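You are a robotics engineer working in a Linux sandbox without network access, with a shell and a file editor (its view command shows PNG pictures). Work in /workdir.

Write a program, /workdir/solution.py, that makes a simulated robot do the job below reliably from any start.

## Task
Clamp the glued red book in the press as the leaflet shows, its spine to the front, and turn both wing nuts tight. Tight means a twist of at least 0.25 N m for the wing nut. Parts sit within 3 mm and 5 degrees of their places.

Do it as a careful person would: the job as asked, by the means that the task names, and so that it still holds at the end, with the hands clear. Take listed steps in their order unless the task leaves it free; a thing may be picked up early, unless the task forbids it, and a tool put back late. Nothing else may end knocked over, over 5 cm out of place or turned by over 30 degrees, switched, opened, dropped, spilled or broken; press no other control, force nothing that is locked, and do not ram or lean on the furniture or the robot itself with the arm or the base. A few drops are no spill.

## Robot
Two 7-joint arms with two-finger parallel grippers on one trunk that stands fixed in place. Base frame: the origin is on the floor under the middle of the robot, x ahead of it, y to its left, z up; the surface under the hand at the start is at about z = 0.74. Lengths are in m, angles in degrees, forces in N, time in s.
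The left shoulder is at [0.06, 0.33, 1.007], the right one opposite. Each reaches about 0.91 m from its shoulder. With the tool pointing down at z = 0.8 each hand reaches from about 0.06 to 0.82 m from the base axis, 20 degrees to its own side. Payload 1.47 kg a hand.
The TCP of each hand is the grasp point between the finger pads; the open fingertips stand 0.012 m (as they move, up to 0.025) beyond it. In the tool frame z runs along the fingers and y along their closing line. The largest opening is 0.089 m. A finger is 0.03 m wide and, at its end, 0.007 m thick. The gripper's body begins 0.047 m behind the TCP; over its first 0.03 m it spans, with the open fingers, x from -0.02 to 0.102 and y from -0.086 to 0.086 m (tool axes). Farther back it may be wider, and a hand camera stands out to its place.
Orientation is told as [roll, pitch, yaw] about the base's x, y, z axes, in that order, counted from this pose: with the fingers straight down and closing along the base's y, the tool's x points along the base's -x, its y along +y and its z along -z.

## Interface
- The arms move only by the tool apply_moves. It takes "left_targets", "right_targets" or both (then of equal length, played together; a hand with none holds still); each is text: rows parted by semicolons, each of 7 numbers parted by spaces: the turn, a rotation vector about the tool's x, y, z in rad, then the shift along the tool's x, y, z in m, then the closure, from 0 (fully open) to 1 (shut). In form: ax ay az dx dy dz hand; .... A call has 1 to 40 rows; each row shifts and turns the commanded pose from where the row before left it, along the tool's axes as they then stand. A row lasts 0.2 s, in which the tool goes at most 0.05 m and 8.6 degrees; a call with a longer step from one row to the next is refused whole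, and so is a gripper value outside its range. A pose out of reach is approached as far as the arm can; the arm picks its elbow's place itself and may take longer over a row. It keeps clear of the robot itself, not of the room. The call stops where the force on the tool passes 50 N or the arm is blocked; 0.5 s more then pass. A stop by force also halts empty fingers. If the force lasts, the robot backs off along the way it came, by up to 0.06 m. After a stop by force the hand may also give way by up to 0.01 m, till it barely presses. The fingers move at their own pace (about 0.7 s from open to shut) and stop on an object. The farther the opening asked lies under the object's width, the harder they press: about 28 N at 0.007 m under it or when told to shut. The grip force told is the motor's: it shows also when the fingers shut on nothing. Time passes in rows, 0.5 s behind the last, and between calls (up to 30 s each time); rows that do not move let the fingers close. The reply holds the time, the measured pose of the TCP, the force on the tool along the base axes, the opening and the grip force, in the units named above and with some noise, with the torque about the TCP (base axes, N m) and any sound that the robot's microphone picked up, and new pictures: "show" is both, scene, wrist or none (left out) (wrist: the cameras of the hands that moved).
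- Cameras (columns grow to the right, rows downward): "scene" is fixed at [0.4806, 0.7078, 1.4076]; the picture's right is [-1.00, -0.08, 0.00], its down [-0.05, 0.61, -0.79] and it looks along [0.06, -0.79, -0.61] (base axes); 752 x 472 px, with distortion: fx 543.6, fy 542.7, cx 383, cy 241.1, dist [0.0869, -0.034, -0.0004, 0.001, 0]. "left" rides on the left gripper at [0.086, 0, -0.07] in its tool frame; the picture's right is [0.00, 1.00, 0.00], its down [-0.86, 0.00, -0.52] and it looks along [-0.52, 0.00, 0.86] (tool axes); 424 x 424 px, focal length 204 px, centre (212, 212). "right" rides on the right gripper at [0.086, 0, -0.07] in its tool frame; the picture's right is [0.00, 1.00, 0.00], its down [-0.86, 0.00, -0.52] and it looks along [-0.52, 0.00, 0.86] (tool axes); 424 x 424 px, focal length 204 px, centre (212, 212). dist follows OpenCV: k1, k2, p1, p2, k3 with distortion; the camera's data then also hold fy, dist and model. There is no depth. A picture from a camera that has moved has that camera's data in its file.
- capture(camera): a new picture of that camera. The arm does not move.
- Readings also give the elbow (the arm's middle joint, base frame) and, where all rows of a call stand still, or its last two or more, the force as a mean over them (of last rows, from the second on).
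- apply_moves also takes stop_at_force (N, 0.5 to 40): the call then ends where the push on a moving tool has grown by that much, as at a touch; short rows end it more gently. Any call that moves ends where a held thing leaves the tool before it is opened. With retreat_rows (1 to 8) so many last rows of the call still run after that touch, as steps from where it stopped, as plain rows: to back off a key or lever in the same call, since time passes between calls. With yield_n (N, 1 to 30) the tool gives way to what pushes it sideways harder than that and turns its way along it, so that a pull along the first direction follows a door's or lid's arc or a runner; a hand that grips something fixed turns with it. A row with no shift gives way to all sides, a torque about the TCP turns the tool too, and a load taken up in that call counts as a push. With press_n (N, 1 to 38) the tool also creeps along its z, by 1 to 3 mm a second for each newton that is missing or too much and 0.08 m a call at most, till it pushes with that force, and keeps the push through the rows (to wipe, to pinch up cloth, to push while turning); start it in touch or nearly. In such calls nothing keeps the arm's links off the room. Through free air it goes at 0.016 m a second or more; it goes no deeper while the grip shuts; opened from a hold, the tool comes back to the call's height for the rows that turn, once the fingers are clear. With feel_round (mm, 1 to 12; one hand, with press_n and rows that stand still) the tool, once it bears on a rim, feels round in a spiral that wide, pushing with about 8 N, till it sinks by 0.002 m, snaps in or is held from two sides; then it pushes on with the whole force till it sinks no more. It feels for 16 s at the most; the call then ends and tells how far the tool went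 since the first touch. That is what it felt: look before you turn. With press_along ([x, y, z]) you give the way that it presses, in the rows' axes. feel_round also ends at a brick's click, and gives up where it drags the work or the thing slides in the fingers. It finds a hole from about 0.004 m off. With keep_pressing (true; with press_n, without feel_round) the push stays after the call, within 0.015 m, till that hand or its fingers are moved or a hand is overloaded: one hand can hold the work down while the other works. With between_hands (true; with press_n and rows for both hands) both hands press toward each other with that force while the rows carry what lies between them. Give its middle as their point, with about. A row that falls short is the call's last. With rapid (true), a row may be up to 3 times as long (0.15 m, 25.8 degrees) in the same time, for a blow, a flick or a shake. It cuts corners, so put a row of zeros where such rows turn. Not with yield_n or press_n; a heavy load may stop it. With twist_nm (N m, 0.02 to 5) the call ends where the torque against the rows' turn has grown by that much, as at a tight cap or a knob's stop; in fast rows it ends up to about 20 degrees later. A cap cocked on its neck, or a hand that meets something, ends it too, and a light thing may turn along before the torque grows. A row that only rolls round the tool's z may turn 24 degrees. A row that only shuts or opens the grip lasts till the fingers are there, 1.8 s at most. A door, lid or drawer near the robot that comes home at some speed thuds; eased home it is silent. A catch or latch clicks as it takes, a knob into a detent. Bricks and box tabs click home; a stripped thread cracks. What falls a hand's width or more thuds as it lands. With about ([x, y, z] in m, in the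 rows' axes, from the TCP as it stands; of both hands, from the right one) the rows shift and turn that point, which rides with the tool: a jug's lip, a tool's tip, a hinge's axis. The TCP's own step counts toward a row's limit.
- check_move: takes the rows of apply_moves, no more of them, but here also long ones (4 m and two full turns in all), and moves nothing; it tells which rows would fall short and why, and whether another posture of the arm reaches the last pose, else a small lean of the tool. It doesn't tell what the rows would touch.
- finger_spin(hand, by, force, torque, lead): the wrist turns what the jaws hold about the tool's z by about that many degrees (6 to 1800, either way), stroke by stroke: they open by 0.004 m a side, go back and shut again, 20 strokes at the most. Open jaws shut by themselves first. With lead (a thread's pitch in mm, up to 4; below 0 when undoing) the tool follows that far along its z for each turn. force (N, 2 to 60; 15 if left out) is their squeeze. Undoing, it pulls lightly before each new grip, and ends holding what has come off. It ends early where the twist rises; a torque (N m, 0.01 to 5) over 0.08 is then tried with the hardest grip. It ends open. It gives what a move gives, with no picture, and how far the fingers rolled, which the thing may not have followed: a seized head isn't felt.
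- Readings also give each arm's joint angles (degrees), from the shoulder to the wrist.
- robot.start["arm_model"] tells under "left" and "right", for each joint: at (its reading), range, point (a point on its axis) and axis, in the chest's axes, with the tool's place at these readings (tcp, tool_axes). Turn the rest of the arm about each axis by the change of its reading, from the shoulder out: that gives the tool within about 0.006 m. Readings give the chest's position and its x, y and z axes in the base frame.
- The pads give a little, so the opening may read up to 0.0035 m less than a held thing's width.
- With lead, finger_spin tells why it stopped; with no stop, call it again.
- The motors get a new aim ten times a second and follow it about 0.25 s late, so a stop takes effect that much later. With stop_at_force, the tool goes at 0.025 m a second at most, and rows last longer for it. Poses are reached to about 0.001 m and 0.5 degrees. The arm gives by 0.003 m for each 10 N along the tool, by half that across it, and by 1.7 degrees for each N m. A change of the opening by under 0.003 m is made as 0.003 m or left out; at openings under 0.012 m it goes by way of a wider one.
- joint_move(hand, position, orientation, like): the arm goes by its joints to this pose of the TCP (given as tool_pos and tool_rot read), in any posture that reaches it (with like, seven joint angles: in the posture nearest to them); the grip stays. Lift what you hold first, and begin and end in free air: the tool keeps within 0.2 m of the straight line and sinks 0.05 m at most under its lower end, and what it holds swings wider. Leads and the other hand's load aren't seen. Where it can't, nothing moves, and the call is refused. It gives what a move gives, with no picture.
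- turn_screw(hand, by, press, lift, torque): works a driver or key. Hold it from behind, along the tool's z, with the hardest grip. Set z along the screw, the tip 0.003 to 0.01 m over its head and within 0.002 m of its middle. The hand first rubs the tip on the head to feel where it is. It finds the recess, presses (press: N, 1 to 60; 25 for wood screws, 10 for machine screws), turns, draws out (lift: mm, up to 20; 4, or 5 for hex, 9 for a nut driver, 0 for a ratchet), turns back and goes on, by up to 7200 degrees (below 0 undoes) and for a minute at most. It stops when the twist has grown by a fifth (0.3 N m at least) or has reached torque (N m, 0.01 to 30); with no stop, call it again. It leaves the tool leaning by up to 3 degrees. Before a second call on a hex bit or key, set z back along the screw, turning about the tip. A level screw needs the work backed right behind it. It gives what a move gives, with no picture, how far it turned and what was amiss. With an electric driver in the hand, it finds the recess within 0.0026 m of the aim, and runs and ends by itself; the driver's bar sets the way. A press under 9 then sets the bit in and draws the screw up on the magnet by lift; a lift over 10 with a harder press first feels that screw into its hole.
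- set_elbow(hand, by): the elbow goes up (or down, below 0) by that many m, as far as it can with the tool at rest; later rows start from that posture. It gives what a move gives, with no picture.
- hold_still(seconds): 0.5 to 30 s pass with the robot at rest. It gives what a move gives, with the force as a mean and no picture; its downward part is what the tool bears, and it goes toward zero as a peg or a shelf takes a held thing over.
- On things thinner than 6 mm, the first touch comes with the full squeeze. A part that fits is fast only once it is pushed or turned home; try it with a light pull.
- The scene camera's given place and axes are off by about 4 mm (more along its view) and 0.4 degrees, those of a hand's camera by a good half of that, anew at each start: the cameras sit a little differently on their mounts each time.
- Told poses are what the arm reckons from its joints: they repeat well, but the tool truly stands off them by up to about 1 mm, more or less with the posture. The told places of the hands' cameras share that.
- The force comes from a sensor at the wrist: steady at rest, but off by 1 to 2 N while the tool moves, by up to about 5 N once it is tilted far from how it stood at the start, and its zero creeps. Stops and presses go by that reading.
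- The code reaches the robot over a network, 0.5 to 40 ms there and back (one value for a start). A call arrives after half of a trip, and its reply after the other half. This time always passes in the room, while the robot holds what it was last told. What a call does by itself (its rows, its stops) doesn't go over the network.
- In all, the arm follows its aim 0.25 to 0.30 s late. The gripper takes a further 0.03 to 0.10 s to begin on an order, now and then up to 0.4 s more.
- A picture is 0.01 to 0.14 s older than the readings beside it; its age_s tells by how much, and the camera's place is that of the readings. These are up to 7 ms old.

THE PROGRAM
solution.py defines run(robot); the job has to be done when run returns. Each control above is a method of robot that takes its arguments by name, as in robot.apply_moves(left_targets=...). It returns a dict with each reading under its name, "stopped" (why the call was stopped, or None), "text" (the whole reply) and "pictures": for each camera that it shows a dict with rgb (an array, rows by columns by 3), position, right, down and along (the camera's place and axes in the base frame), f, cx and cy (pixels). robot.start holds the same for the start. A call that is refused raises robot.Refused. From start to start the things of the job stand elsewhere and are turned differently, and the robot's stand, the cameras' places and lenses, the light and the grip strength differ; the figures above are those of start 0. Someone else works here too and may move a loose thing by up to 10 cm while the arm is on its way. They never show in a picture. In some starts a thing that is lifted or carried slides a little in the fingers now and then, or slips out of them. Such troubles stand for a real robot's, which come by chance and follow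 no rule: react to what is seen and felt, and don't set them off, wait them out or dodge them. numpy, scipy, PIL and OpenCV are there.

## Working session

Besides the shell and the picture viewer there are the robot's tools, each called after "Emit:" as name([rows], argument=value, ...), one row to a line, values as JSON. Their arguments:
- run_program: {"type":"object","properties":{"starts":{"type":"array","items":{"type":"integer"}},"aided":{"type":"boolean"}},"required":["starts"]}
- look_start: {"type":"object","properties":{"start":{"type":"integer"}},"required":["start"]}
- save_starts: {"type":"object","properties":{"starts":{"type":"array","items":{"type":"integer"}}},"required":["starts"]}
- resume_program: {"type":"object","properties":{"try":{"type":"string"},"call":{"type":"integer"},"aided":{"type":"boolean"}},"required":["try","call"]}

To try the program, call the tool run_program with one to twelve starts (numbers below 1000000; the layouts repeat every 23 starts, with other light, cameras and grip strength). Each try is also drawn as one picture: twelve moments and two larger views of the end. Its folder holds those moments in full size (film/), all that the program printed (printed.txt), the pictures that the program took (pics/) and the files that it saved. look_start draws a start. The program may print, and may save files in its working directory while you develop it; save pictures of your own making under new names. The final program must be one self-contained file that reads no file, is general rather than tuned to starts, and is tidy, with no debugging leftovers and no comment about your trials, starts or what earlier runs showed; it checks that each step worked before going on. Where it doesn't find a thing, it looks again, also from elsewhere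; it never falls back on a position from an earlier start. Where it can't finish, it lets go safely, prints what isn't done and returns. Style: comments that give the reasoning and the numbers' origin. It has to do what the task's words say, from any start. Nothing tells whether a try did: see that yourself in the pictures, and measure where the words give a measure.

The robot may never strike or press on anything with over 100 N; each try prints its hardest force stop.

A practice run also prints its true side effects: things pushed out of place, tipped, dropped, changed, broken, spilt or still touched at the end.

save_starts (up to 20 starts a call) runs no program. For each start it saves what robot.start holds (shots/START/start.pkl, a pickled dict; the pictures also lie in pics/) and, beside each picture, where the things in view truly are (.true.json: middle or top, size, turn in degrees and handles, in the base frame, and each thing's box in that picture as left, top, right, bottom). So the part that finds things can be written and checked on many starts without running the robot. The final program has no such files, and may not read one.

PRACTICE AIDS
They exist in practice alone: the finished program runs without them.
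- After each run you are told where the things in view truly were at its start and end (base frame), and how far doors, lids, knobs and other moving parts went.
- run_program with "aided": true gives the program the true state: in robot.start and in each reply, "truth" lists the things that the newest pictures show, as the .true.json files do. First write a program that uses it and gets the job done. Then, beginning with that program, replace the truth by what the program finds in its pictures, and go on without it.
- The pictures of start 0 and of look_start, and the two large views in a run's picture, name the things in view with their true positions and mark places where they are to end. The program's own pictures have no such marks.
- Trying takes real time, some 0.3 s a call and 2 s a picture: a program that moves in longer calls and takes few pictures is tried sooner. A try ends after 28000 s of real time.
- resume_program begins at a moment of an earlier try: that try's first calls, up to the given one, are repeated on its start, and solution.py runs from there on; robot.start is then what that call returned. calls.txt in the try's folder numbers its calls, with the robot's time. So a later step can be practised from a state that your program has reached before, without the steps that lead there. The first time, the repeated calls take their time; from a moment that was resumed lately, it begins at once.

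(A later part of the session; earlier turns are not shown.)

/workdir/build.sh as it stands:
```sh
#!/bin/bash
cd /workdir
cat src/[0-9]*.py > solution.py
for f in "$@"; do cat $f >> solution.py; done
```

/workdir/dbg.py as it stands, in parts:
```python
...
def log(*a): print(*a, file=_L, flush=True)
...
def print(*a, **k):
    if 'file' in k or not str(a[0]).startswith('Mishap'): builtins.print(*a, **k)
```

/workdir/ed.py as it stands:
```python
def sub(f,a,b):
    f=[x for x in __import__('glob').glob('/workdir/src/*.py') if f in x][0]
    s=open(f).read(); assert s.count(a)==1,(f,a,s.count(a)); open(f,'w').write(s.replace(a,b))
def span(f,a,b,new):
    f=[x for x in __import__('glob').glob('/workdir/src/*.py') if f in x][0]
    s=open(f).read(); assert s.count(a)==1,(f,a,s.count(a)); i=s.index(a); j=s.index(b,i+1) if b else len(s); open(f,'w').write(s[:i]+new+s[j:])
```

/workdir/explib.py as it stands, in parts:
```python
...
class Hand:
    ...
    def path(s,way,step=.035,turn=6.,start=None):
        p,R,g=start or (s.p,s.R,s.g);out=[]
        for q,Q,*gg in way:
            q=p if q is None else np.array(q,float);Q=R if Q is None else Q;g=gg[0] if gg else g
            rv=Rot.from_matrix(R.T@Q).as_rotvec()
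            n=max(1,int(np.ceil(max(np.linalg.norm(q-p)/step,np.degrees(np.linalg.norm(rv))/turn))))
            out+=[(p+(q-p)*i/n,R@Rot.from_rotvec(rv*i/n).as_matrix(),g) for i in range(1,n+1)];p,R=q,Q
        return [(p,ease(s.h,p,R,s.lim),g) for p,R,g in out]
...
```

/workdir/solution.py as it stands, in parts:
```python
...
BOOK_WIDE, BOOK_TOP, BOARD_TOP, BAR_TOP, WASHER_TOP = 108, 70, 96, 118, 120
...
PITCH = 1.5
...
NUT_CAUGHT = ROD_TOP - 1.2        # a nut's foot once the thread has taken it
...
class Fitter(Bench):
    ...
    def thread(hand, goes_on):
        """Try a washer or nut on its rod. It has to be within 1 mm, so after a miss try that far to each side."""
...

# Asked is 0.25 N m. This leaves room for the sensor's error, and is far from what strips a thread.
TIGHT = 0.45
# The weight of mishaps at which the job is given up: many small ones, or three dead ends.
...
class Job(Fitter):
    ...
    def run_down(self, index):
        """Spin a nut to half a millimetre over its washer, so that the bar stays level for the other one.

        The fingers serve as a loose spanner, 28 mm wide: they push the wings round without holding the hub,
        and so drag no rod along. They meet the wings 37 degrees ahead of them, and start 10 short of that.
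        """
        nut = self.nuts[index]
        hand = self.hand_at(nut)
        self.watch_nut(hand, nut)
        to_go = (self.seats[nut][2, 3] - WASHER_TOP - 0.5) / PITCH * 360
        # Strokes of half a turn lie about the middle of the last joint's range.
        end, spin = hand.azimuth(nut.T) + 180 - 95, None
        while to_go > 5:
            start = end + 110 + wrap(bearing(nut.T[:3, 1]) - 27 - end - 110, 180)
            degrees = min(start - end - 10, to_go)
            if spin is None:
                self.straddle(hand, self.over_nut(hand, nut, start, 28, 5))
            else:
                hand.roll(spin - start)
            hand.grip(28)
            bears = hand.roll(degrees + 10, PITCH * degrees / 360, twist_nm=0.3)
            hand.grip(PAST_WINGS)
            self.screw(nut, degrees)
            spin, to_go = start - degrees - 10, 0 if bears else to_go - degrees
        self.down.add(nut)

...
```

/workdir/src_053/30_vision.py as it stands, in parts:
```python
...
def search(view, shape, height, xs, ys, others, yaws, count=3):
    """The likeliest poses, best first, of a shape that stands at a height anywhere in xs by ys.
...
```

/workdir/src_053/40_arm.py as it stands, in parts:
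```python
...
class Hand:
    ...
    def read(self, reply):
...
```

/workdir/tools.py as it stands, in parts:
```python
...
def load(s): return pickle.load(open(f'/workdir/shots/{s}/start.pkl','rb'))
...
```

Emit:
resume_program(try="053_start409", call=537, aided=true)

```text
start 409: the program ran to its end; ended at 940 s after 122 calls; force stops 0; side effects: none; picture: runs/054_start409/film.png
truly, at the start (base frame, m): fence strip middle [0.597, 0.246, 0.765], turned 32.0 degrees; glued book middle [0.775, 0.335, 0.803], turned 0.0 degrees; pressing board middle [0.656, 0.428, 0.762], turned 91.0 degrees; cross bar middle [0.765, -0.215, 0.76], turned -90.0 degrees; washer middle [0.678, -0.155, 0.758], turned -90.0 degrees; washer middle [0.678, -0.255, 0.758], turned -90.0 degrees; wing nut middle [0.595, -0.155, 0.762], turned -90.0 degrees; wing nut middle [0.585, -0.242, 0.762], turned -179.0 degrees; press kit board middle [0.68, 0.065, 0.759], turned -90.0 degrees; book press bed middle [0.735, 0.065, 0.814], turned -90.0 degrees
truly, at the end (base frame, m): fence strip middle [0.787, 0.064, 0.799], turned -90.0 degrees; glued book middle [0.727, 0.063, 0.807], turned 84.0 degrees; pressing board middle [0.734, 0.064, 0.832], turned 90.0 degrees; cross bar middle [0.734, 0.065, 0.856], turned -91.0 degrees; washer middle [0.732, -0.041, 0.869], turned 56.0 degrees; washer middle [0.734, 0.169, 0.868], turned -64.0 degrees; wing nut middle [0.733, -0.04, 0.882], turned -90.0 degrees; wing nut middle [0.734, 0.17, 0.882], turned -2.0 degrees
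1 yaw at end -2.0
1 twist 0.34 tool 10.5 yaw -2.0
1 twist 0.51 tool 12.0 yaw -2.0
1 twist 0.68 tool 13.5 yaw -2.0
-1 yaw at end -56.0
-1 twist 0.33 tool 10.5 yaw -57.0
-1 twist 0.39 tool 12.0 yaw -58.0
-1 twist 0.61 tool 43.5 yaw -90.0
Not done: fence in its slot, book on the bed, pressing board on the book, cross bar on the rods, left washer on its rod, right washer on its rod, left wing nut on its rod, right wing nut on its rod, left wing nut run down, right wing nut run down, wing nuts tight
```

```bash
cd /workdir; grep -E " r \[" runs/054_start409/log.txt | tail -62 | awk '{print $1, $3, $0}' | sed -E 's/^([0-9]+) ([^ ]+) .* (w[0-9.]+ F\[.*\] Tz[-0-9.]+) q\[.* ([-0-9]+)\].*/\1 \2 \3 q7=\4/' | cut -c1-110
```

```text
53 truth/travel/cross/move/play w65.9 F[0.1 0.  0.1] Tz0.00 q7=0
56 straddle/play w65.9 F[-0.1  0.   0.2] Tz-0.02 q7=-84
57 straddle/move/play w65.9 F[0. 0. 0.] Tz-0.02 q7=-84
58 settle/play w65.9 F[-0.1  0.   0.1] Tz-0.02 q7=-84
59 grip/play w20.9 F[1.6 0.9 0.2] Tz-0.06 q7=-84
60 play w20.0 F[2.5 2.1 0.1] Tz0.02 q7=-78
61 play w20.0 F[2.5 2.3 0.2] Tz0.13 q7=-76
62 play w20.0 F[2.9 2.5 0.1] Tz0.21 q7=-75
63 play w20.0 F[2.9 2.8 0.2] Tz0.31 q7=-74
64 grip/play w65.7 F[ 0.   0.  -0.1] Tz-0.02 q7=-74
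65 truth/travel/cross/play w65.7 F[-0.1  0.   0.2] Tz-0.02 q7=-73
66 truth/travel/cross/swing/made/by_joints w65.7 F[0.  0.2 0.2] Tz-0.01 q7=0
67 truth/travel/cross/move/play w65.7 F[0.  0.1 0.2] Tz-0.02 q7=0
70 straddle/play w65.7 F[-0.1  0.1  0. ] Tz-0.03 q7=-82
71 straddle/move/play w65.7 F[ 0.1 -0.1  0.2] Tz-0.02 q7=-82
72 settle/play w65.7 F[0.  0.1 0.1] Tz-0.02 q7=-82
73 grip/play w20.9 F[1.  0.5 1.8] Tz-0.05 q7=-82
74 play w20.0 F[2.6 2.4 0.9] Tz0.06 q7=-76
75 play w19.6 F[3.3 2.9 0.8] Tz0.17 q7=-75
76 play w20.0 F[4.9 3.6 0.1] Tz0.24 q7=-74
77 play w20.0 F[4.4 2.8 0.8] Tz0.34 q7=-72
78 play w20.0 F[3.5 2.8 1.2] Tz0.37 q7=-71
79 grip/play w66.4 F[ 0.2 -0.1 -0.2] Tz-0.02 q7=-71
80 truth/travel/cross/play w66.4 F[-0.1  0.   0.2] Tz-0.02 q7=-70
81 truth/travel/cross/swing/made/by_joints w66.4 F[0.1 0.1 0. ] Tz-0.02 q7=0
82 truth/travel/cross/move/play w66.4 F[ 0.  -0.1  0. ] Tz-0.01 q7=0
85 straddle/play w66.4 F[ 0.1  0.  -0.1] Tz-0.02 q7=-82
86 straddle/move/play w66.4 F[ 0.1 -0.1 -0.1] Tz-0.02 q7=-81
87 settle/play w66.4 F[0.  0.  0.2] Tz-0.02 q7=-81
88 grip/play w20.9 F[-0.2  0.   0.8] Tz-0.06 q7=-81
89 play w20.0 F[2.7 2.3 0.1] Tz0.00 q7=-76
90 play w20.0 F[1.9 2.3 0.5] Tz0.11 q7=-74
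91 play w20.0 F[2.5 1.4 0.2] Tz0.21 q7=-73
92 play w20.0 F[ 4.5  3.2 -0.1] Tz0.28 q7=-71
93 play w20.0 F[4.2 2.7 0.2] Tz0.37 q7=-70
94 play w20.4 F[5.9 3.5 0. ] Tz0.37 q7=-69
95 play w20.4 F[4.2 3.2 0.5] Tz0.42 q7=-67
96 play w20.4 F[3.7 2.9 0.7] Tz0.43 q7=-66
97 play w20.4 F[3.2 2.9 1. ] Tz0.48 q7=-64
98 play w20.4 F[4.  2.7 0.6] Tz0.52 q7=-62
99 play w20.4 F[ 5.5  3.3 -0.1] Tz0.41 q7=-61
100 play w20.4 F[4.5 1.9 0.3] Tz0.46 q7=-59
101 play w20.4 F[4.6 2.1 0.4] Tz0.43 q7=-58
102 play w20.4 F[1.4 0.9 1.1] Tz0.45 q7=-56
103 play w20.4 F[2.3 1.1 0.7] Tz0.46 q7=-55
104 play w20.4 F[4.6 0.9 0.8] Tz0.51 q7=-54
105 play w20.4 F[2.2 0.2 0.9] Tz0.43 q7=-52
106 play w20.4 F[2.3 0.4 0.8] Tz0.47 q7=-50
107 play w20.4 F[2.8 0.8 0.7] Tz0.49 q7=-49
108 play w20.4 F[2.5 0.6 1. ] Tz0.46 q7=-48
109 play w20.4 F[1.5 0.2 1.2] Tz0.47 q7=-46
110 play w20.4 F[1.6 1.2 0.9] Tz0.51 q7=-44
111 play w20.4 F[1.4 0.1 0.9] Tz0.50 q7=-44
112 play w20.4 F[3.  1.3 0.9] Tz0.56 q7=-42
113 play w20.4 F[1.6 0.4 0.3] Tz0.52 q7=-40
114 play w20.4 F[0.3 0.1 1.5] Tz0.59 q7=-39
115 grip/play w65.7 F[ 0.   0.  -0.1] Tz-0.01 q7=-38
116 truth/travel/cross/play w65.7 F[ 0.1 -0.1  0.2] Tz-0.01 q7=-38
117 truth/travel/cross/swing/made/by_joints w65.7 F[ 0.   0.1 -0.1] Tz-0.01 q7=0
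118 truth/travel/cross/move/play w65.7 F[0.3 0.1 0.3] Tz-0.02 q7=0
121 leave/park/cross/play w65.7 F[0.1 0.  0.2] Tz-0.02 q7=0
122 leave/park/cross/swing/made/by_joints w65.7 F[0.1 0.1 0. ] Tz-0.02 q7=-110
```

```bash
cd /workdir; for r in runs/047* runs/039* runs/031*; do echo "## $r"; grep -E "(watch_nut|start_nut|t_nut)/confirm/inspect wing nut|ch_nut/confirm/inspect wing|_nut/confirm/inspect wing" $r/log.txt 2>/dev/null| sed -E 's/.*fit@([0-9]+) ([^ ]+) wing nut share ([0-9.]+) .*onbed \[ *([-0-9.]+) +([-0-9.]+) +([-0-9.]+).*/\5:\6/' | tr '\n' ' '; echo; done; grep -h "wing nut share" runs/047_start300/log.txt | tail -8 | cut -c1-170
```

```text
## runs/047_start300
105.1:127.4 -105.1:128.4 104.7:128.2 -104.9:127.7 -104.9:120.1 104.8:120.2 -104.8:119.7 
## runs/047_start301
105.:128.3 -105.:128.5 104.7:128.6 -105.:128.3 -104.9:121.6 104.6:120.3 -104.9:121.4 
## runs/047_start302

## runs/039_start200
104.9:128.1 -105.:128.1 104.9:127.9 -104.8:127.9 -104.9:120.5 104.9:120.9 -104.8:119.9 
## runs/039_start201
104.5:128.6 -105.2:128.2 104.8:128.6 -105.2:128.6 -105.1:121.2 104.7:121.1 -105.2:121.1 
## runs/039_start202
104.8:128. -105.2:128.1 104.9:128.6 -104.9:128.3 -104.6:120.9 104.8:120.8 -104.7:120.9 
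## runs/039_start203

## runs/039_start204
104.9:128.4 -104.8:128.6 104.8:128.4 -104.8:127.7 -104.8:120.7 104.8:120.9 -104.7:120.3 
## runs/039_start205
104.9:128.7 -105.1:129.6 104.8:128.2 -104.8:127.8 -104.8:120.4 104.7:120.4 -104.8:120.1 
## runs/039_start206

## runs/039_start207
105.:128.7 -105.:127.1 104.8:128.3 -104.9:127.7 -104.9:120.8 104.8:120.5 -104.9:120.1 
## runs/031_start0
105.2:127.6 -105.1:128.6 104.7:128.3 -104.8:128.5 -104.9:120.7 104.7:120.5 -104.8:120.8 
## runs/031_start26
104.7:128.3 -105.1:129. 105.:128.4 -105.3:128.2 -105.2:120.6 104.9:120.7 -105.2:120.6 
## runs/031_start40
104.8:128.4 -105.:127.5 104.8:128.1 -105.3:128.1 -105.3:120.3 104.7:120.6 -105.4:120. 
## runs/031_start5
104.9:128.7 -105.1:129.5 105.1:127.7 -105.:127.5 -104.9:120.2 105.:120.1 -104.9:119.4 
## runs/031_start61
104.8:128.3 -105.:128.3 104.9:128.1 -105.1:127.7 -104.9:120.2 105.:120.6 -104.8:119.9 
## runs/031_start7

    fit@213 e/stayed/follow/share_of wing nut share 0.87 moved [ 0.1 -0.1  0.   0.   0.  -0.4] onbed [-159.8 -219.3   -0.3   -0.    -0.1 -154.2] 
    fit@221 round/present/watch_load wing nut share 0.87 moved [ 0.8  0.8  2.1 -0.7  0.2  0.1] onbed [ -30.8 -119.   145.5   -0.5    0.5  -67.7] 
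    fit@231 tart_nut/confirm/inspect wing nut share 0.91 moved [-0.2 -0.7  0.6  0.  -0.   0.4] onbed [  -0.7 -105.1  128.4    0.    -0.   -67.4] 
    fit@237 atch_nut/confirm/inspect wing nut share 0.90 moved [-0.3  0.2  0.8 -0.  -0.   0.2] onbed [ -0.6 104.7 128.2  -0.   -0.  109.3] 
    fit@288 atch_nut/confirm/inspect wing nut share 0.96 moved [-0.2 -0.  -0.7 -0.  -0.  -0.5] onbed [  -0.8 -104.9  127.7    0.    -0.   -67.8] 
    fit@338 atch_nut/confirm/inspect wing nut share 0.91 moved [ 0.2  0.  -0.4 -0.   0.  -1.8] onbed [  -0.6 -104.9  120.1   -0.    -0.     8. ] 
    fit@383 atch_nut/confirm/inspect wing nut share 0.93 moved [ 0.   0.  -0.3  0.  -0.  -0. ] onbed [ -0.6 104.8 120.2   0.   -0.   68.1] 
    fit@405 atch_nut/confirm/inspect wing nut share 0.86 moved [-0.1  0.   0.2  0.  -0.   2.2] onbed [  -0.5 -104.8  119.7   -0.    -0.  -134. ] 
```

```bash
cd /workdir; for r in runs/053* runs/049*; do echo -n "$r: "; awk '{printf "%s", ($4=="capture")?" ":($4=="apply_moves")?".":""}' $r/calls.txt | awk '{for(i=NF-5;i<=NF;i++) printf "%d ", length($i); print ""}'; done
```

```text
runs/053_start400: 2 43 43 73 39 9 
runs/053_start401: 2 47 47 38 25 10 
runs/053_start402: 2 43 47 45 76 10 
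runs/053_start403: 2 47 47 37 20 9 
runs/053_start404: 2 51 43 112 10 11 
runs/053_start405: 2 47 47 17 16 12 
runs/053_start406: 2 47 47 18 16 12 
runs/053_start407: 2 47 47 56 12 12 
runs/053_start408: 2 47 47 26 17 10 
runs/053_start409: 2 51 43 106 10 12 
runs/049_start316: 2 47 47 27 10 11 
runs/049_start317: 2 47 43 47 18 10 
runs/049_start318: 2 47 47 24 16 14 
runs/049_start319: 2 47 47 42 10 10 
runs/049_start320: 2 47 47 27 19 11 
```

```bash
cd /workdir; python3 - <<'E'
import re,glob,numpy as np
for r in sorted(glob.glob('runs/047*')+glob.glob('runs/039*')+glob.glob('runs/031*')):
    try: L=open(r+'/log.txt').read().split('\n')
    except: continue
    rows=[[float(x) for x in re.search(r'onbed \[([^\]]*)\]',l).group(1).split()] for l in L if re.search(r'_nut/confirm/inspect wing nut',l)]
    if len(rows)<7: continue
    rows=np.array(rows); 
    out=''
    for side,(a,b) in (('L',(2,5)),('R',(3,4))):
        plan=(rows[a,2]-120.5)*240; seen=rows[a,5]-rows[b,5]; real=plan+((seen-plan+90)%180-90)
        out+=f' {side} yaw0 {rows[a,5]%180:.0f} plan {plan:.0f} real {real:.0f}'
    out+=f' R twist {(rows[4,5]-rows[6,5])%180:.0f} Rtotal {real+(rows[4,5]-rows[6,5])%180:.0f}'
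    # strokes in twist
    n=[];
    for l in L:
        if 'watch_nut' in l or 'atch_nut/confirm/inspect wing' in l:
            if 'wing nut share' in l: n.append([])
        elif 'twist_nut' in l and n and ' w2' in l or 'twist_nut' in l and n and ' w19' in l:
            q=int(re.search(r'(-?\d+)\]',l.split(' q')[1]).group(1)); 
            if 'grip' in l: n[-1].append([q,q])
            elif n[-1]: n[-1][-1][1]=q
    print(r[5:],out,[[b-a for a,b in x] for x in n if x])
E
```

```text
031_start0  L yaw0 127 plan 1872 real 1866 R yaw0 102 plan 1920 real 1860 R twist 4 Rtotal 1863 [[13], [-13], [10]]
031_start26  L yaw0 128 plan 1896 real 1890 R yaw0 119 plan 1848 real 1835 R twist 13 Rtotal 1848 [[-23], [-10], [-11]]
031_start40  L yaw0 135 plan 1824 real 1832 R yaw0 123 plan 1824 real 1834 R twist 34 Rtotal 1868 [[-42], [-39], [-11]]
031_start5  L yaw0 131 plan 1728 real 1727 R yaw0 120 plan 1680 real 1685 R twist 87 Rtotal 1772 [[-74, -73, -73, -72, -11], [-71, -70, -10], [-10]]
031_start61  L yaw0 128 plan 1824 real 1831 R yaw0 115 plan 1728 real 1732 R twist 137 Rtotal 1868 [[72, 72, 14], [-42], [12]]
039_start200  L yaw0 123 plan 1776 real 1770 R yaw0 107 plan 1776 real 1771 R twist 169 Rtotal 1939 [[72, 71, 43], [-70, -36], [10]]
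039_start201  L yaw0 134 plan 1944 real 1934 R yaw0 121 plan 1944 real 1865 R twist 75 Rtotal 1940 [[-70, -19], [-10], [-15]]
039_start202  L yaw0 131 plan 1944 real 1931 R yaw0 112 plan 1872 real 1872 R twist 46 Rtotal 1918 [[57], [-12], [12]]
039_start204  L yaw0 135 plan 1896 real 1907 R yaw0 115 plan 1728 real 1731 R twist 133 Rtotal 1864 [[73, 72, 10], [-25], [11]]
039_start205  L yaw0 123 plan 1848 real 1855 R yaw0 109 plan 1752 real 1751 R twist 124 Rtotal 1875 [[75, 67], [-71], [11]]
039_start207  L yaw0 138 plan 1872 real 1879 R yaw0 103 plan 1728 real 1735 R twist 5 Rtotal 1739 [[71, 70, 60], [-11], [12]]
047_start300  L yaw0 109 plan 1848 real 1841 R yaw0 112 plan 1728 real 1724 R twist 142 Rtotal 1866 [[72, 71, 19], [-35], [12]]
047_start301  L yaw0 123 plan 1944 real 1933 R yaw0 107 plan 1872 real 1858 R twist 81 Rtotal 1938 [[71, 24], [-11], [14]]
```

```bash
cd /workdir; python3 - <<'E'
import re,glob,numpy as np
np.set_printoptions(suppress=True,precision=1,linewidth=200)
for name,nom in (('fence',(52.6,0,34)),('book',(48.6,0,58)),('pressing board',(0.5,0,70)),('cross bar',(0,0,96))):
    out=[]
    for r in sorted(glob.glob('runs/047*')+glob.glob('runs/05[01]*')+glob.glob('runs/039*')):
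        L=[l for l in open(r+'/log.txt') if 'confirm/inspect '+name in l]
        if L:
            v=[float(x) for x in re.search(r'onbed \[([^\]]*)\]',L[-1]).group(1).split()]
            out.append(np.r_[np.array(v[:3])-nom,v[3:]])
    out=np.array(out); print(name,len(out)); print(' dx',np.sort(out[:,0])); print(' dy',np.sort(out[:,1])); print(' rz',np.sort(out[:,5])); 
E
grep -h -E "book share" runs/051_start33[4-7]/log.txt | cut -c1-160
```

```text
fence 31
 dx [-0.4 -0.4 -0.4 -0.3 -0.3 -0.3 -0.3 -0.2 -0.1 -0.1 -0.1  0.   0.   0.   0.   0.   0.1  0.1  0.2  0.2  0.2  0.3  0.3  0.4  0.5  0.5  0.5  0.7  0.7  1.4  1.6]
 dy [-0.8 -0.4 -0.4 -0.3 -0.3 -0.3 -0.3 -0.3 -0.3 -0.3 -0.3 -0.2 -0.2 -0.2 -0.2 -0.1 -0.1 -0.1  0.1  0.1  0.2  0.2  0.3  0.4  0.4  0.4  0.4  0.4  0.5  0.5  0.7]
 rz [-1.7 -1.5 -0.8 -0.2 -0.2 -0.2 -0.2 -0.1 -0.1 -0.1 -0.1 -0.1  0.  -0.  -0.  -0.  -0.  -0.  -0.   0.   0.1  0.1  0.1  0.1  0.1  0.1  0.2  0.2  0.2  0.4  0.5]
book 30
 dx [-2.  -1.7 -1.5 -1.3 -1.2 -1.2 -1.1 -1.  -0.9 -0.9 -0.9 -0.8 -0.8 -0.6 -0.6 -0.2 -0.1 -0.1 -0.1  0.2  0.3  0.3  0.3  0.3  0.3  0.4  0.4  0.5  0.7  0.7]
 dy [-2.2 -1.1 -1.1 -0.8 -0.8 -0.8 -0.7 -0.7 -0.7 -0.6 -0.5 -0.5 -0.3 -0.3 -0.2 -0.1 -0.1  0.   0.   0.   0.1  0.2  0.2  0.2  0.4  0.4  0.6  0.7  1.1  1.1]
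 rz [-0.9 -0.8 -0.8 -0.7 -0.7 -0.6 -0.6 -0.5 -0.5 -0.5 -0.5 -0.5 -0.4 -0.4 -0.3 -0.3 -0.3 -0.3 -0.3 -0.2 -0.1 -0.1 -0.1 -0.1 -0.1 -0.1  0.   0.   0.   0.1]
pressing board 30
 dx [-0.7 -0.4 -0.2 -0.1  0.   0.   0.   0.   0.1  0.1  0.1  0.2  0.2  0.2  0.3  0.3  0.3  0.3  0.4  0.4  0.4  0.5  0.6  0.6  0.6  0.7  0.7  0.7  0.9  1.1]
 dy [-0.8 -0.8 -0.7 -0.6 -0.6 -0.4 -0.3 -0.3 -0.3 -0.2 -0.1 -0.1 -0.  -0.   0.1  0.1  0.1  0.1  0.2  0.2  0.3  0.3  0.3  0.3  0.3  0.4  0.5  0.6  0.6  0.8]
 rz [-0.5 -0.4 -0.4 -0.4 -0.3 -0.3 -0.3 -0.3 -0.3 -0.3 -0.3 -0.2 -0.2 -0.2 -0.2 -0.2 -0.1 -0.1 -0.1 -0.1 -0.   0.   0.  -0.  -0.   0.  -0.   0.1  0.2  0.3]
cross bar 29
 dx [-0.2 -0.1  0.   0.  -0.   0.1  0.1  0.1  0.1  0.1  0.2  0.3  0.3  0.3  0.4  0.4  0.5  0.5  0.5  0.5  0.5  0.6  0.6  0.6  0.6  0.6  0.6  0.6  0.7]
 dy [-0.4 -0.1  0.   0.1  0.1  0.1  0.1  0.1  0.2  0.3  0.3  0.4  0.4  0.4  0.4  0.5  0.6  0.6  0.6  0.6  0.7  0.7  0.7  0.7  1.   1.   1.1  1.1  1.3]
 rz [-0.2 -0.2 -0.2 -0.1 -0.1 -0.1 -0.1 -0.1 -0.1 -0.1 -0.1 -0.  -0.   0.   0.   0.   0.   0.   0.  -0.   0.1  0.1  0.1  0.1  0.1  0.2  0.2  0.2  0.3]
    fit@63 e/stayed/follow/share_of book share 0.83 moved [ 0.  -0.5  0.   0.   0.  -0.2] onbed [ 40.3 270.   -0.    0.   -0.2  -0.1] 
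    fit@66 e/stayed/follow/share_of book share 0.90 moved [-0.1 -0.   0.  -0.   0.   0.1] onbed [ 40.2 270.   -0.   -0.   -0.2  -0. ] 
    fit@72 _book/present/watch_load book share 0.87 moved [-0.1  0.   0.4 -0.1 -0.2  0.2] onbed [ 33.3  -1.8  67.4  -0.3 -70.1   0.2] 
    fit@86 work/lay_book/inspect book share 0.66 moved [-0.1 -0.1  0.9 -0.4 -0.   0. ] onbed [ 47.7  -0.1  57.9  -0.3 -90.   -0.3] 
    fit@88 lay_book/confirm/inspect book share 0.68 moved [-0.1 -0.1  0.9 -0.4 -0.   0. ] onbed [ 47.7  -0.1  57.9  -0.3 -90.   -0.3] 
    fit@65 e/stayed/follow/share_of book share 0.92 moved [ 0.3 -0.4  0.   0.   0.  -0.1] onbed [ 40.1 270.    0.   -0.   -0.3  -0. ] 
    fit@68 e/stayed/follow/share_of book share 0.94 moved [ 0.1 -0.4 -0.  -0.   0.  -0. ] onbed [ 40.2 269.6   0.   -0.   -0.3  -0. ] 
    fit@74 _book/present/watch_load book share 0.91 moved [-0.1  0.1 -0.5 -0.1 -0.1  0.1] onbed [ 33.4   0.8  66.8   0.1 -69.9   0.1] 
    fit@87 work/lay_book/inspect book share 0.63 moved [-0.1  0.3  1.7 -0.4 -0.  -0. ] onbed [ 46.9   0.3  57.9  -0.3 -90.   -0.3] 
    fit@89 lay_book/confirm/inspect book share 0.66 moved [-0.1  0.2  1.7 -0.5 -0.  -0. ] onbed [ 46.9   0.2  57.9  -0.4 -90.   -0.4] 
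    fit@66 e/stayed/follow/share_of book share 0.84 moved [-0.3 -0.6  0.   0.  -0.  -0.1] onbed [ 39.7 269.9  -0.2  -0.   -0.2   0. ] 
    fit@69 e/stayed/follow/share_of book share 0.91 moved [-0.1 -0.3 -0.  -0.  -0.  -0. ] onbed [ 39.6 269.6  -0.2  -0.   -0.2   0. ] 
    fit@75 _book/present/watch_load book share 0.91 moved [ 0.2 -0.2 -0.8 -0.   0.2 -0.3] onbed [ 34.6  -0.5  65.4   0.  -69.6  -0.2] 
    fit@88 work/lay_book/inspect book share 0.61 moved [-0.1 -0.4  1.2 -0.7 -0.  -0. ] onbed [ 47.4  -0.4  57.9  -0.6 -90.   -0.6] 
    fit@90 lay_book/confirm/inspect book share 0.61 moved [-0.2 -0.5  1.2 -0.8 -0.  -0. ] onbed [ 47.4  -0.5  57.8  -0.6 -90.   -0.6] 
    fit@63 e/stayed/follow/share_of book share 0.86 moved [ 0.3 -1.1  0.   0.   0.  -0.2] onbed [ 40.2 269.5   0.    0.   -0.3  -0. ] 
    fit@66 e/stayed/follow/share_of book share 0.92 moved [ 0.2 -0.2 -0.   0.   0.   0.1] onbed [ 40.4 269.3  -0.    0.   -0.3   0. ] 
    fit@72 _book/present/watch_load book share 0.83 moved [-0.1 -0.  -4.1 -0.3 -0.2  0.1] onbed [ 37.7   0.7  65.9  -0.1 -70.    0.3] 
    fit@85 work/lay_book/inspect book share 0.69 moved [-0.1 -0.9  2.2 -0.5 -0.   0. ] onbed [ 46.4  -0.9  57.9  -0.4 -90.   -0.4] 
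    fit@95 work/lay_book/inspect book share 0.67 moved [-0.1 -0.8 -0.3 -0.4 -0.   0. ] onbed [ 48.9  -0.8  57.9  -0.4 -90.   -0.3] 
    fit@97 lay_book/confirm/inspect book share 0.67 moved [-0.1 -0.7 -0.3 -0.4 -0.   0. ] onbed [ 48.9  -0.7  57.9  -0.3 -90.   -0.3] 
```

```bash
cd /workdir; for r in runs/031* runs/032* runs/036* runs/039* runs/042* runs/047* runs/049* runs/050* runs/051* runs/053*; do f=$r/log.txt; [ -f $f ] || f=$r/printed.txt; e=$(grep -h -E "slipped" $f | grep -v Mishap:xx | sed -E 's/.*(travel\/cross\/[a-z]+|by_joints|Mishap:).* the (.*) slipped.*/\2@\1/; s/.* the (.*) slipped.*/\1@other/' | sed 's/travel\/cross\///' | tr '\n' ','); echo "${r:5} $e $(grep -h 'Not done' $r/printed.txt | cut -c1-40)"; done | awk 'NF>1' ; ls -d runs/031* runs/032* runs/036* runs/039* runs/042* runs/047* runs/049* runs/050* runs/051* runs/053* | wc -l
```

```text
031_start0 pressing board@move, 
031_start7 book@swing, Not done: book on the bed, pressing boar
032_start102 fence@move, 
032_start104 book@move, Not done: left washer on its rod, right 
032_start110 pressing board@move,cross bar@move, 
032_start121 wing nut@move, Not done: left wing nut on its rod, righ
039_start201 pressing board@move,wing nut@move, 
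039_start202 pressing board@by_joints, 
039_start203 wing nut@by_joints,wing nut@move, Not done: left wing nut on its rod, righ
039_start204 wing nut@move,wing nut@move,wing nut@move, 
039_start206 fence@move, Not done: fence in its slot, book on the
042_start245 washer@play, 
047_start302 fence@play, Not done: fence in its slot, book on the
049_start316 book@Mishap:,washer@Mishap:, 
049_start317 book@Mishap:,pressing board@Mishap:, 
050_start325 wing nut@play, 
050_start330  Not done: fence in its slot, book on the
050_start333 wing nut@play,wing nut@play,wing nut@other,wing nut@other, 
051_start335 wing nut@play,wing nut@other,wing nut@other, 
051_start343 cross bar@by_joints, Not done: cross bar on the rods, left wa
051_start344 wing nut@by_joints,wing nut@play, 
053_start407 wing nut@Mishap:, 
053_start409 fence@Mishap:,pressing board@Mishap:, 
70
```

```bash
cd /workdir; cat > /tmp/e2.py <<'E'
import sys; sys.path.insert(0,'/workdir')
from ed import *
sub('60_', """        to_go = (self.seats[nut][2, 3] - WASHER_TOP - 0.5) / PITCH * 360
""", """        # A picture may misjudge its height by a millimetre, but it can't be higher than where the thread took it.
        to_go = (min(self.seats[nut][2, 3], NUT_CAUGHT) - WASHER_TOP - 0.3) / PITCH * 360
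""")
sub('60_', "Spin a nut to half a millimetre over its washer,", "Spin a nut to just over its washer,")
sub('60_', """# Asked is 0.25 N m. This leaves room for the sensor's error, and is far from what strips a thread.
TIGHT = 0.45""", """# Asked is 0.25 N m. Side loads add up to 0.1 to the reading; the rest is reserve, yet far from stripping a thread.
TIGHT = 0.55""")
E
python3 /tmp/e2.py; awk 'length>120' src/*.py; ./build.sh; python3 -c "import ast;ast.parse(open('solution.py').read())"; cp -r src src_055
```

```text
(no output)
```

Emit:
run_program(starts=[410,411,412,413,414,415,416,417,418,419,420,421])

```text
start 410: the program ran to its end; ended at 696 s after 457 calls; force stops 0; side effects: none; picture: runs/055_start410/film.png
truly, at the start (base frame, m): fence strip middle [0.508, 0.335, 0.765], turned -90.0 degrees; glued book middle [0.725, 0.335, 0.803], turned 0.0 degrees; pressing board middle [0.612, 0.297, 0.762], turned -115.0 degrees; cross bar middle [0.715, -0.215, 0.76], turned -90.0 degrees; washer middle [0.628, -0.155, 0.758], turned -90.0 degrees; washer middle [0.628, -0.255, 0.758], turned -90.0 degrees; wing nut middle [0.545, -0.155, 0.762], turned -90.0 degrees; wing nut middle [0.531, -0.284, 0.762], turned -2.0 degrees; press kit board middle [0.63, 0.065, 0.759], turned -90.0 degrees; book press bed middle [0.685, 0.065, 0.814], turned -90.0 degrees
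truly, at the end (base frame, m): fence strip middle [0.738, 0.065, 0.799], turned 90.0 degrees; glued book middle [0.679, 0.066, 0.807], turned -78.0 degrees; pressing board middle [0.686, 0.065, 0.832], turned 90.0 degrees; cross bar middle [0.686, 0.066, 0.856], turned -90.0 degrees; washer middle [0.684, -0.039, 0.868], turned -82.0 degrees; washer middle [0.686, 0.17, 0.868], turned -67.0 degrees; wing nut middle [0.685, -0.04, 0.882], turned 116.0 degrees; wing nut middle [0.685, 0.17, 0.882], turned -32.0 degrees
Mishap: the washer slipped out of the fingers
The book is clamped and both wing nuts are tight.

start 411: the program ran to its end; ended at 725 s after 469 calls; force stops 0; side effects: none; picture: runs/055_start411/film.png
truly, at the start (base frame, m): fence strip middle [0.508, 0.335, 0.765], turned -90.0 degrees; glued book middle [0.725, 0.335, 0.803], turned 0.0 degrees; pressing board middle [0.605, 0.335, 0.762], turned -90.0 degrees; cross bar middle [0.715, -0.215, 0.76], turned -90.0 degrees; washer middle [0.628, -0.155, 0.758], turned -90.0 degrees; washer middle [0.628, -0.255, 0.758], turned -90.0 degrees; wing nut middle [0.577, -0.103, 0.762], turned 146.0 degrees; wing nut middle [0.56, -0.254, 0.762], turned -143.0 degrees; press kit board middle [0.63, 0.065, 0.759], turned -90.0 degrees; book press bed middle [0.685, 0.065, 0.814], turned -90.0 degrees
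truly, at the end (base frame, m): fence strip middle [0.739, 0.064, 0.799], turned 90.0 degrees; glued book middle [0.68, 0.065, 0.807], turned -81.0 degrees; pressing board middle [0.688, 0.063, 0.832], turned 90.0 degrees; cross bar middle [0.686, 0.064, 0.856], turned -90.0 degrees; washer middle [0.686, 0.169, 0.868], turned -70.0 degrees; washer middle [0.686, -0.041, 0.868], turned -86.0 degrees; wing nut middle [0.686, 0.169, 0.882], turned 96.0 degrees; wing nut middle [0.685, -0.041, 0.882], turned 111.0 degrees
The book is clamped and both wing nuts are tight.

start 412: the program ran to its end; ended at 668 s after 433 calls; force stops 0; side effects: none; picture: runs/055_start412/film.png
truly, at the start (base frame, m): fence strip middle [0.535, 0.224, 0.765], turned -86.0 degrees; glued book middle [0.775, 0.285, 0.803], turned 0.0 degrees; pressing board middle [0.656, 0.258, 0.762], turned 75.0 degrees; cross bar middle [0.765, -0.265, 0.76], turned -90.0 degrees; washer middle [0.678, -0.205, 0.758], turned -90.0 degrees; washer middle [0.678, -0.305, 0.758], turned -90.0 degrees; wing nut middle [0.595, -0.205, 0.762], turned -90.0 degrees; wing nut middle [0.576, -0.267, 0.762], turned 32.0 degrees; press kit board middle [0.68, 0.015, 0.759], turned -90.0 degrees; book press bed middle [0.735, 0.015, 0.814], turned -90.0 degrees
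truly, at the end (base frame, m): fence strip middle [0.787, 0.014, 0.799], turned -90.0 degrees; glued book middle [0.728, 0.015, 0.807], turned -81.0 degrees; pressing board middle [0.735, 0.014, 0.832], turned -90.0 degrees; cross bar middle [0.735, 0.016, 0.856], turned -90.0 degrees; washer middle [0.735, 0.12, 0.868], turned -69.0 degrees; washer middle [0.734, -0.09, 0.868], turned -70.0 degrees; wing nut middle [0.734, 0.12, 0.882], turned 91.0 degrees; wing nut middle [0.734, -0.09, 0.882], turned -72.0 degrees
The book is clamped and both wing nuts are tight.

start 413: the program ran to its end; ended at 653 s after 424 calls; force stops 0; side effects: none; picture: runs/055_start413/film.png
truly, at the start (base frame, m): fence strip middle [0.491, 0.399, 0.765], turned -106.0 degrees; glued book middle [0.725, 0.335, 0.803], turned 0.0 degrees; pressing board middle [0.605, 0.335, 0.762], turned -90.0 degrees; cross bar middle [0.703, -0.299, 0.76], turned 94.0 degrees; washer middle [0.628, -0.155, 0.758], turned -90.0 degrees; washer middle [0.628, -0.255, 0.758], turned -90.0 degrees; wing nut middle [0.568, -0.147, 0.762], turned -161.0 degrees; wing nut middle [0.564, -0.277, 0.762], turned -21.0 degrees; press kit board middle [0.63, 0.065, 0.759], turned -90.0 degrees
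truly, at the end (base frame, m): fence strip middle [0.738, 0.064, 0.799], turned 89.0 degrees; glued book middle [0.68, 0.066, 0.807], turned -74.0 degrees; pressing board middle [0.687, 0.064, 0.832], turned 89.0 degrees; cross bar middle [0.686, 0.065, 0.856], turned -90.0 degrees; washer middle [0.687, 0.169, 0.868], turned -69.0 degrees; washer middle [0.686, -0.04, 0.868], turned -82.0 degrees; wing nut middle [0.685, -0.04, 0.882], turned 126.0 degrees; wing nut middle [0.686, 0.17, 0.882], turned -29.0 degrees
The book is clamped and both wing nuts are tight.

start 414: the program ran to its end; ended at 692 s after 439 calls; force stops 0; side effects: none; picture: runs/055_start414/film.png
truly, at the start (base frame, m): fence strip middle [0.566, 0.27, 0.765], turned -172.0 degrees; glued book middle [0.725, 0.185, 0.803], turned 0.0 degrees; pressing board middle [0.603, 0.147, 0.762], turned -102.0 degrees; cross bar middle [0.726, -0.417, 0.76], turned 93.0 degrees; washer middle [0.628, -0.305, 0.758], turned -90.0 degrees; washer middle [0.628, -0.405, 0.758], turned -90.0 degrees; wing nut middle [0.55, -0.269, 0.762], turned 118.0 degrees; wing nut middle [0.535, -0.374, 0.762], turned -32.0 degrees; press kit board middle [0.63, -0.085, 0.759], turned -90.0 degrees; book press bed middle [0.685, -0.085, 0.814], turned -90.0 degrees
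truly, at the end (base frame, m): fence strip middle [0.739, -0.085, 0.799], turned 90.0 degrees; glued book middle [0.679, -0.084, 0.807], turned -73.0 degrees; pressing board middle [0.686, -0.085, 0.832], turned -90.0 degrees; cross bar middle [0.686, -0.084, 0.856], turned -90.0 degrees; washer middle [0.686, 0.02, 0.868], turned -61.0 degrees; washer middle [0.686, -0.191, 0.868], turned -66.0 degrees; wing nut middle [0.686, -0.19, 0.882], turned 57.0 degrees; wing nut middle [0.686, 0.02, 0.882], turned -38.0 degrees
Mishap: the wing nut slipped out of the fingers
The book is clamped and both wing nuts are tight.

start 415: the program ran to its end; ended at 673 s after 434 calls; force stops 0; side effects: none; picture: runs/055_start415/film.png
truly, at the start (base frame, m): fence strip middle [0.458, 0.285, 0.765], turned -90.0 degrees; glued book middle [0.675, 0.285, 0.803], turned 0.0 degrees; pressing board middle [0.579, 0.339, 0.762], turned -107.0 degrees; cross bar middle [0.665, -0.265, 0.76], turned -90.0 degrees; washer middle [0.578, -0.205, 0.758], turned -90.0 degrees; washer middle [0.578, -0.305, 0.758], turned -90.0 degrees; wing nut middle [0.478, -0.205, 0.762], turned 116.0 degrees; wing nut middle [0.482, -0.362, 0.762], turned -107.0 degrees; press kit board middle [0.58, 0.015, 0.759], turned -90.0 degrees; book press bed middle [0.635, 0.015, 0.814], turned -90.0 degrees
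truly, at the end (base frame, m): fence strip middle [0.688, 0.015, 0.799], turned -90.0 degrees; glued book middle [0.629, 0.014, 0.807], turned -69.0 degrees; pressing board middle [0.636, 0.015, 0.832], turned 89.0 degrees; cross bar middle [0.636, 0.016, 0.856], turned -90.0 degrees; washer middle [0.635, 0.12, 0.868], turned -64.0 degrees; washer middle [0.635, -0.09, 0.868], turned -68.0 degrees; wing nut middle [0.634, -0.09, 0.882], turned 123.0 degrees; wing nut middle [0.635, 0.12, 0.882], turned 150.0 degrees
The book is clamped and both wing nuts are tight.

start 416: the program ran to its end; ended at 631 s after 416 calls; force stops 0; side effects: none; picture: runs/055_start416/film.png
truly, at the start (base frame, m): fence strip middle [0.493, 0.184, 0.765], turned -69.0 degrees; glued book middle [0.725, 0.235, 0.803], turned 0.0 degrees; pressing board middle [0.605, 0.235, 0.762], turned -90.0 degrees; cross bar middle [0.721, -0.336, 0.76], turned 81.0 degrees; washer middle [0.628, -0.255, 0.758], turned -90.0 degrees; washer middle [0.628, -0.355, 0.758], turned -90.0 degrees; wing nut middle [0.549, -0.35, 0.762], turned -23.0 degrees; wing nut middle [0.541, -0.436, 0.762], turned 123.0 degrees; press kit board middle [0.63, -0.035, 0.759], turned -90.0 degrees; book press bed middle [0.685, -0.035, 0.814], turned -90.0 degrees
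truly, at the end (base frame, m): fence strip middle [0.739, -0.035, 0.799], turned -90.0 degrees; glued book middle [0.681, -0.035, 0.807], turned -76.0 degrees; pressing board middle [0.686, -0.035, 0.832], turned -90.0 degrees; cross bar middle [0.686, -0.034, 0.856], turned 90.0 degrees; washer middle [0.685, 0.07, 0.868], turned -69.0 degrees; washer middle [0.686, -0.14, 0.868], turned -74.0 degrees; wing nut middle [0.685, -0.14, 0.882], turned -63.0 degrees; wing nut middle [0.686, 0.07, 0.882], turned 147.0 degrees
The book is clamped and both wing nuts are tight.

start 417: the program ran to its end; ended at 660 s after 447 calls; force stops 0; side effects: none; picture: runs/055_start417/film.png
truly, at the start (base frame, m): fence strip middle [0.508, 0.385, 0.765], turned -90.0 degrees; glued book middle [0.725, 0.385, 0.803], turned 0.0 degrees; pressing board middle [0.614, 0.414, 0.762], turned -103.0 degrees; cross bar middle [0.715, -0.165, 0.76], turned -90.0 degrees; washer middle [0.628, -0.105, 0.758], turned -90.0 degrees; washer middle [0.628, -0.205, 0.758], turned -90.0 degrees; wing nut middle [0.564, -0.171, 0.762], turned -124.0 degrees; wing nut middle [0.547, -0.3, 0.762], turned -153.0 degrees; press kit board middle [0.63, 0.115, 0.759], turned -90.0 degrees; book press bed middle [0.685, 0.115, 0.814], turned -90.0 degrees
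truly, at the end (base frame, m): fence strip middle [0.738, 0.115, 0.799], turned 90.0 degrees; glued book middle [0.68, 0.115, 0.807], turned -77.0 degrees; pressing board middle [0.686, 0.116, 0.832], turned 90.0 degrees; cross bar middle [0.686, 0.116, 0.856], turned -90.0 degrees; washer middle [0.686, 0.221, 0.868], turned -67.0 degrees; washer middle [0.684, 0.011, 0.868], turned -73.0 degrees; wing nut middle [0.684, 0.011, 0.882], turned 128.0 degrees; wing nut middle [0.685, 0.221, 0.882], turned 156.0 degrees
Mishap: the book slipped out of the fingers
The book is clamped and both wing nuts are tight.

start 418: the program ran to its end; ended at 744 s after 493 calls; force stops 0; side effects: none; picture: runs/055_start418/film.png
truly, at the start (base frame, m): fence strip middle [0.508, 0.185, 0.765], turned -90.0 degrees; glued book middle [0.725, 0.185, 0.803], turned 0.0 degrees; pressing board middle [0.61, 0.224, 0.762], turned -96.0 degrees; cross bar middle [0.715, -0.365, 0.76], turned -90.0 degrees; washer middle [0.628, -0.305, 0.758], turned -90.0 degrees; washer middle [0.628, -0.405, 0.758], turned -90.0 degrees; wing nut middle [0.55, -0.335, 0.762], turned 171.0 degrees; wing nut middle [0.545, -0.405, 0.762], turned -90.0 degrees
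truly, at the end (base frame, m): fence strip middle [0.739, -0.086, 0.799], turned -90.0 degrees; glued book middle [0.68, -0.084, 0.807], turned -79.0 degrees; pressing board middle [0.687, -0.086, 0.832], turned -90.0 degrees; cross bar middle [0.686, -0.085, 0.856], turned 90.0 degrees; washer middle [0.686, -0.191, 0.868], turned -78.0 degrees; washer middle [0.685, 0.02, 0.868], turned -44.0 degrees; wing nut middle [0.685, -0.19, 0.882], turned -68.0 degrees; wing nut middle [0.686, 0.02, 0.882], turned -34.0 degrees
Mishap: the cross bar slipped out of the fingers
Mishap: the wing nut slipped out of the fingers
Mishap: the wing nut lay awkwardly and is set down anew
The book is clamped and both wing nuts are tight.

start 419: the program ran to its end; ended at 672 s after 449 calls; force stops 0; side effects: none; picture: runs/055_start419/film.png
truly, at the start (base frame, m): fence strip middle [0.448, 0.292, 0.744], turned -75.0 degrees; glued book middle [0.725, 0.385, 0.803], turned 0.0 degrees; pressing board middle [0.59, 0.483, 0.762], turned 98.0 degrees; cross bar middle [0.715, -0.165, 0.76], turned -90.0 degrees; washer middle [0.628, -0.105, 0.758], turned -90.0 degrees; washer middle [0.628, -0.205, 0.758], turned -90.0 degrees; wing nut middle [0.538, -0.061, 0.762], turned 162.0 degrees; wing nut middle [0.543, -0.28, 0.762], turned -154.0 degrees; press kit board middle [0.63, 0.115, 0.759], turned -90.0 degrees; book press bed middle [0.685, 0.115, 0.814], turned -90.0 degrees
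truly, at the end (base frame, m): fence strip middle [0.738, 0.115, 0.799], turned -90.0 degrees; glued book middle [0.68, 0.117, 0.807], turned -77.0 degrees; pressing board middle [0.686, 0.115, 0.832], turned -91.0 degrees; cross bar middle [0.686, 0.116, 0.856], turned -90.0 degrees; washer middle [0.686, 0.219, 0.868], turned -67.0 degrees; washer middle [0.685, 0.01, 0.868], turned -73.0 degrees; wing nut middle [0.686, 0.22, 0.882], turned 154.0 degrees; wing nut middle [0.684, 0.01, 0.882], turned 126.0 degrees
The book is clamped and both wing nuts are tight.

start 420: the program ran to its end; ended at 648 s after 418 calls; force stops 0; side effects: none; picture: runs/055_start420/film.png
truly, at the start (base frame, m): fence strip middle [0.535, 0.14, 0.765], turned 92.0 degrees; glued book middle [0.725, 0.185, 0.803], turned 0.0 degrees; pressing board middle [0.605, 0.185, 0.762], turned -90.0 degrees; cross bar middle [0.715, -0.365, 0.76], turned -90.0 degrees; washer middle [0.628, -0.305, 0.758], turned -90.0 degrees; washer middle [0.628, -0.405, 0.758], turned -90.0 degrees; wing nut middle [0.545, -0.305, 0.762], turned -90.0 degrees; wing nut middle [0.535, -0.495, 0.762], turned 122.0 degrees; press kit board middle [0.63, -0.085, 0.759], turned -90.0 degrees; book press bed middle [0.685, -0.085, 0.814], turned -90.0 degrees
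truly, at the end (base frame, m): fence strip middle [0.739, -0.085, 0.799], turned 90.0 degrees; glued book middle [0.681, -0.086, 0.807], turned -74.0 degrees; pressing board middle [0.687, -0.086, 0.832], turned -90.0 degrees; cross bar middle [0.686, -0.084, 0.856], turned 90.0 degrees; washer middle [0.686, 0.02, 0.868], turned -61.0 degrees; washer middle [0.687, -0.19, 0.868], turned -63.0 degrees; wing nut middle [0.686, -0.19, 0.882], turned 58.0 degrees; wing nut middle [0.686, 0.02, 0.882], turned 143.0 degrees
The book is clamped and both wing nuts are tight.

start 421: the program ran to its end; ended at 738 s after 471 calls; force stops 0; side effects: none; picture: runs/055_start421/film.png
truly, at the start (base frame, m): fence strip middle [0.558, 0.385, 0.765], turned -90.0 degrees; glued book middle [0.775, 0.385, 0.803], turned 0.0 degrees; pressing board middle [0.665, 0.395, 0.762], turned -179.0 degrees; cross bar middle [0.765, -0.165, 0.76], turned -90.0 degrees; washer middle [0.678, -0.105, 0.758], turned -90.0 degrees; washer middle [0.678, -0.205, 0.758], turned -90.0 degrees; wing nut middle [0.579, -0.133, 0.762], turned -68.0 degrees; wing nut middle [0.559, -0.281, 0.762], turned -27.0 degrees; press kit board middle [0.68, 0.115, 0.759], turned -90.0 degrees
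truly, at the end (base frame, m): fence strip middle [0.788, 0.116, 0.799], turned 90.0 degrees; glued book middle [0.73, 0.117, 0.807], turned -84.0 degrees; pressing board middle [0.736, 0.115, 0.832], turned 90.0 degrees; cross bar middle [0.736, 0.116, 0.856], turned -90.0 degrees; washer middle [0.735, 0.221, 0.868], turned -69.0 degrees; washer middle [0.734, 0.011, 0.868], turned -76.0 degrees; wing nut middle [0.734, 0.011, 0.882], turned -67.0 degrees; wing nut middle [0.735, 0.221, 0.882], turned -82.0 degrees
The book is clamped and both wing nuts are tight.
```

```bash
cd /workdir; cp solution.py solution_055.py; for r in runs/055*; do echo -n "$r: "; awk '{printf "%s", ($4=="capture")?" ":($4=="apply_moves")?".":""}' $r/calls.txt | awk '{for(i=NF-5;i<=NF;i++) printf "%d ", length($i); print ""}'; done; python3 - <<'E'
import cv2,numpy as np,glob,json,re
ims=[]
for r in sorted(glob.glob('runs/055*')):
    # the last wrist picture in which most red shows = the book on the bed
    best=[]
    for f in sorted(glob.glob(r+'/pics/*left.png')):
        j=json.load(open(f[:-3]+'json')); im=cv2.imread(f).astype(int)
        red=((im[...,2]>1.9*im[...,1])&(im[...,2]>60)).sum(); best.append((red,f,j))
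    bed=[b for b in best if abs(b[2]['position'][2]-0.99)<0.06 and b[0]>4000]
    f=max(bed,key=lambda b:b[0])[1] if bed else max(best,key=lambda b:b[0])[1]
    ims.append(cv2.putText(cv2.resize(cv2.imread(f),(320,320)),r[-3:]+' '+f[-12:-9],(5,20),0,.6,(0,255,255),2))
cv2.imwrite('v/a.png',np.vstack([np.hstack(ims[i:i+4]) for i in (0,4,8)]))
ims=[cv2.putText(cv2.resize(cv2.imread(sorted(glob.glob(r+'/film/*'))[-1]),(480,301)),r[-3:],(5,20),0,.6,(0,255,255),2) for r in sorted(glob.glob('runs/055*'))]
cv2.imwrite('v/b.png',np.vstack([np.hstack(ims[i:i+3]) for i in (0,3,6,9)]))
E
```

```text
runs/055_start410: 2 47 47 31 33 10 
runs/055_start411: 2 47 47 30 58 12 
runs/055_start412: 2 47 47 31 49 10 
runs/055_start413: 2 47 47 31 31 11 
runs/055_start414: 2 47 47 36 30 11 
runs/055_start415: 2 47 47 30 31 10 
runs/055_start416: 2 47 47 28 29 12 
runs/055_start417: 2 47 47 34 30 12 
runs/055_start418: 2 47 47 33 21 12 
runs/055_start419: 2 47 43 44 32 10 
runs/055_start420: 2 47 47 36 30 10 
runs/055_start421: 2 47 47 37 50 13 
```

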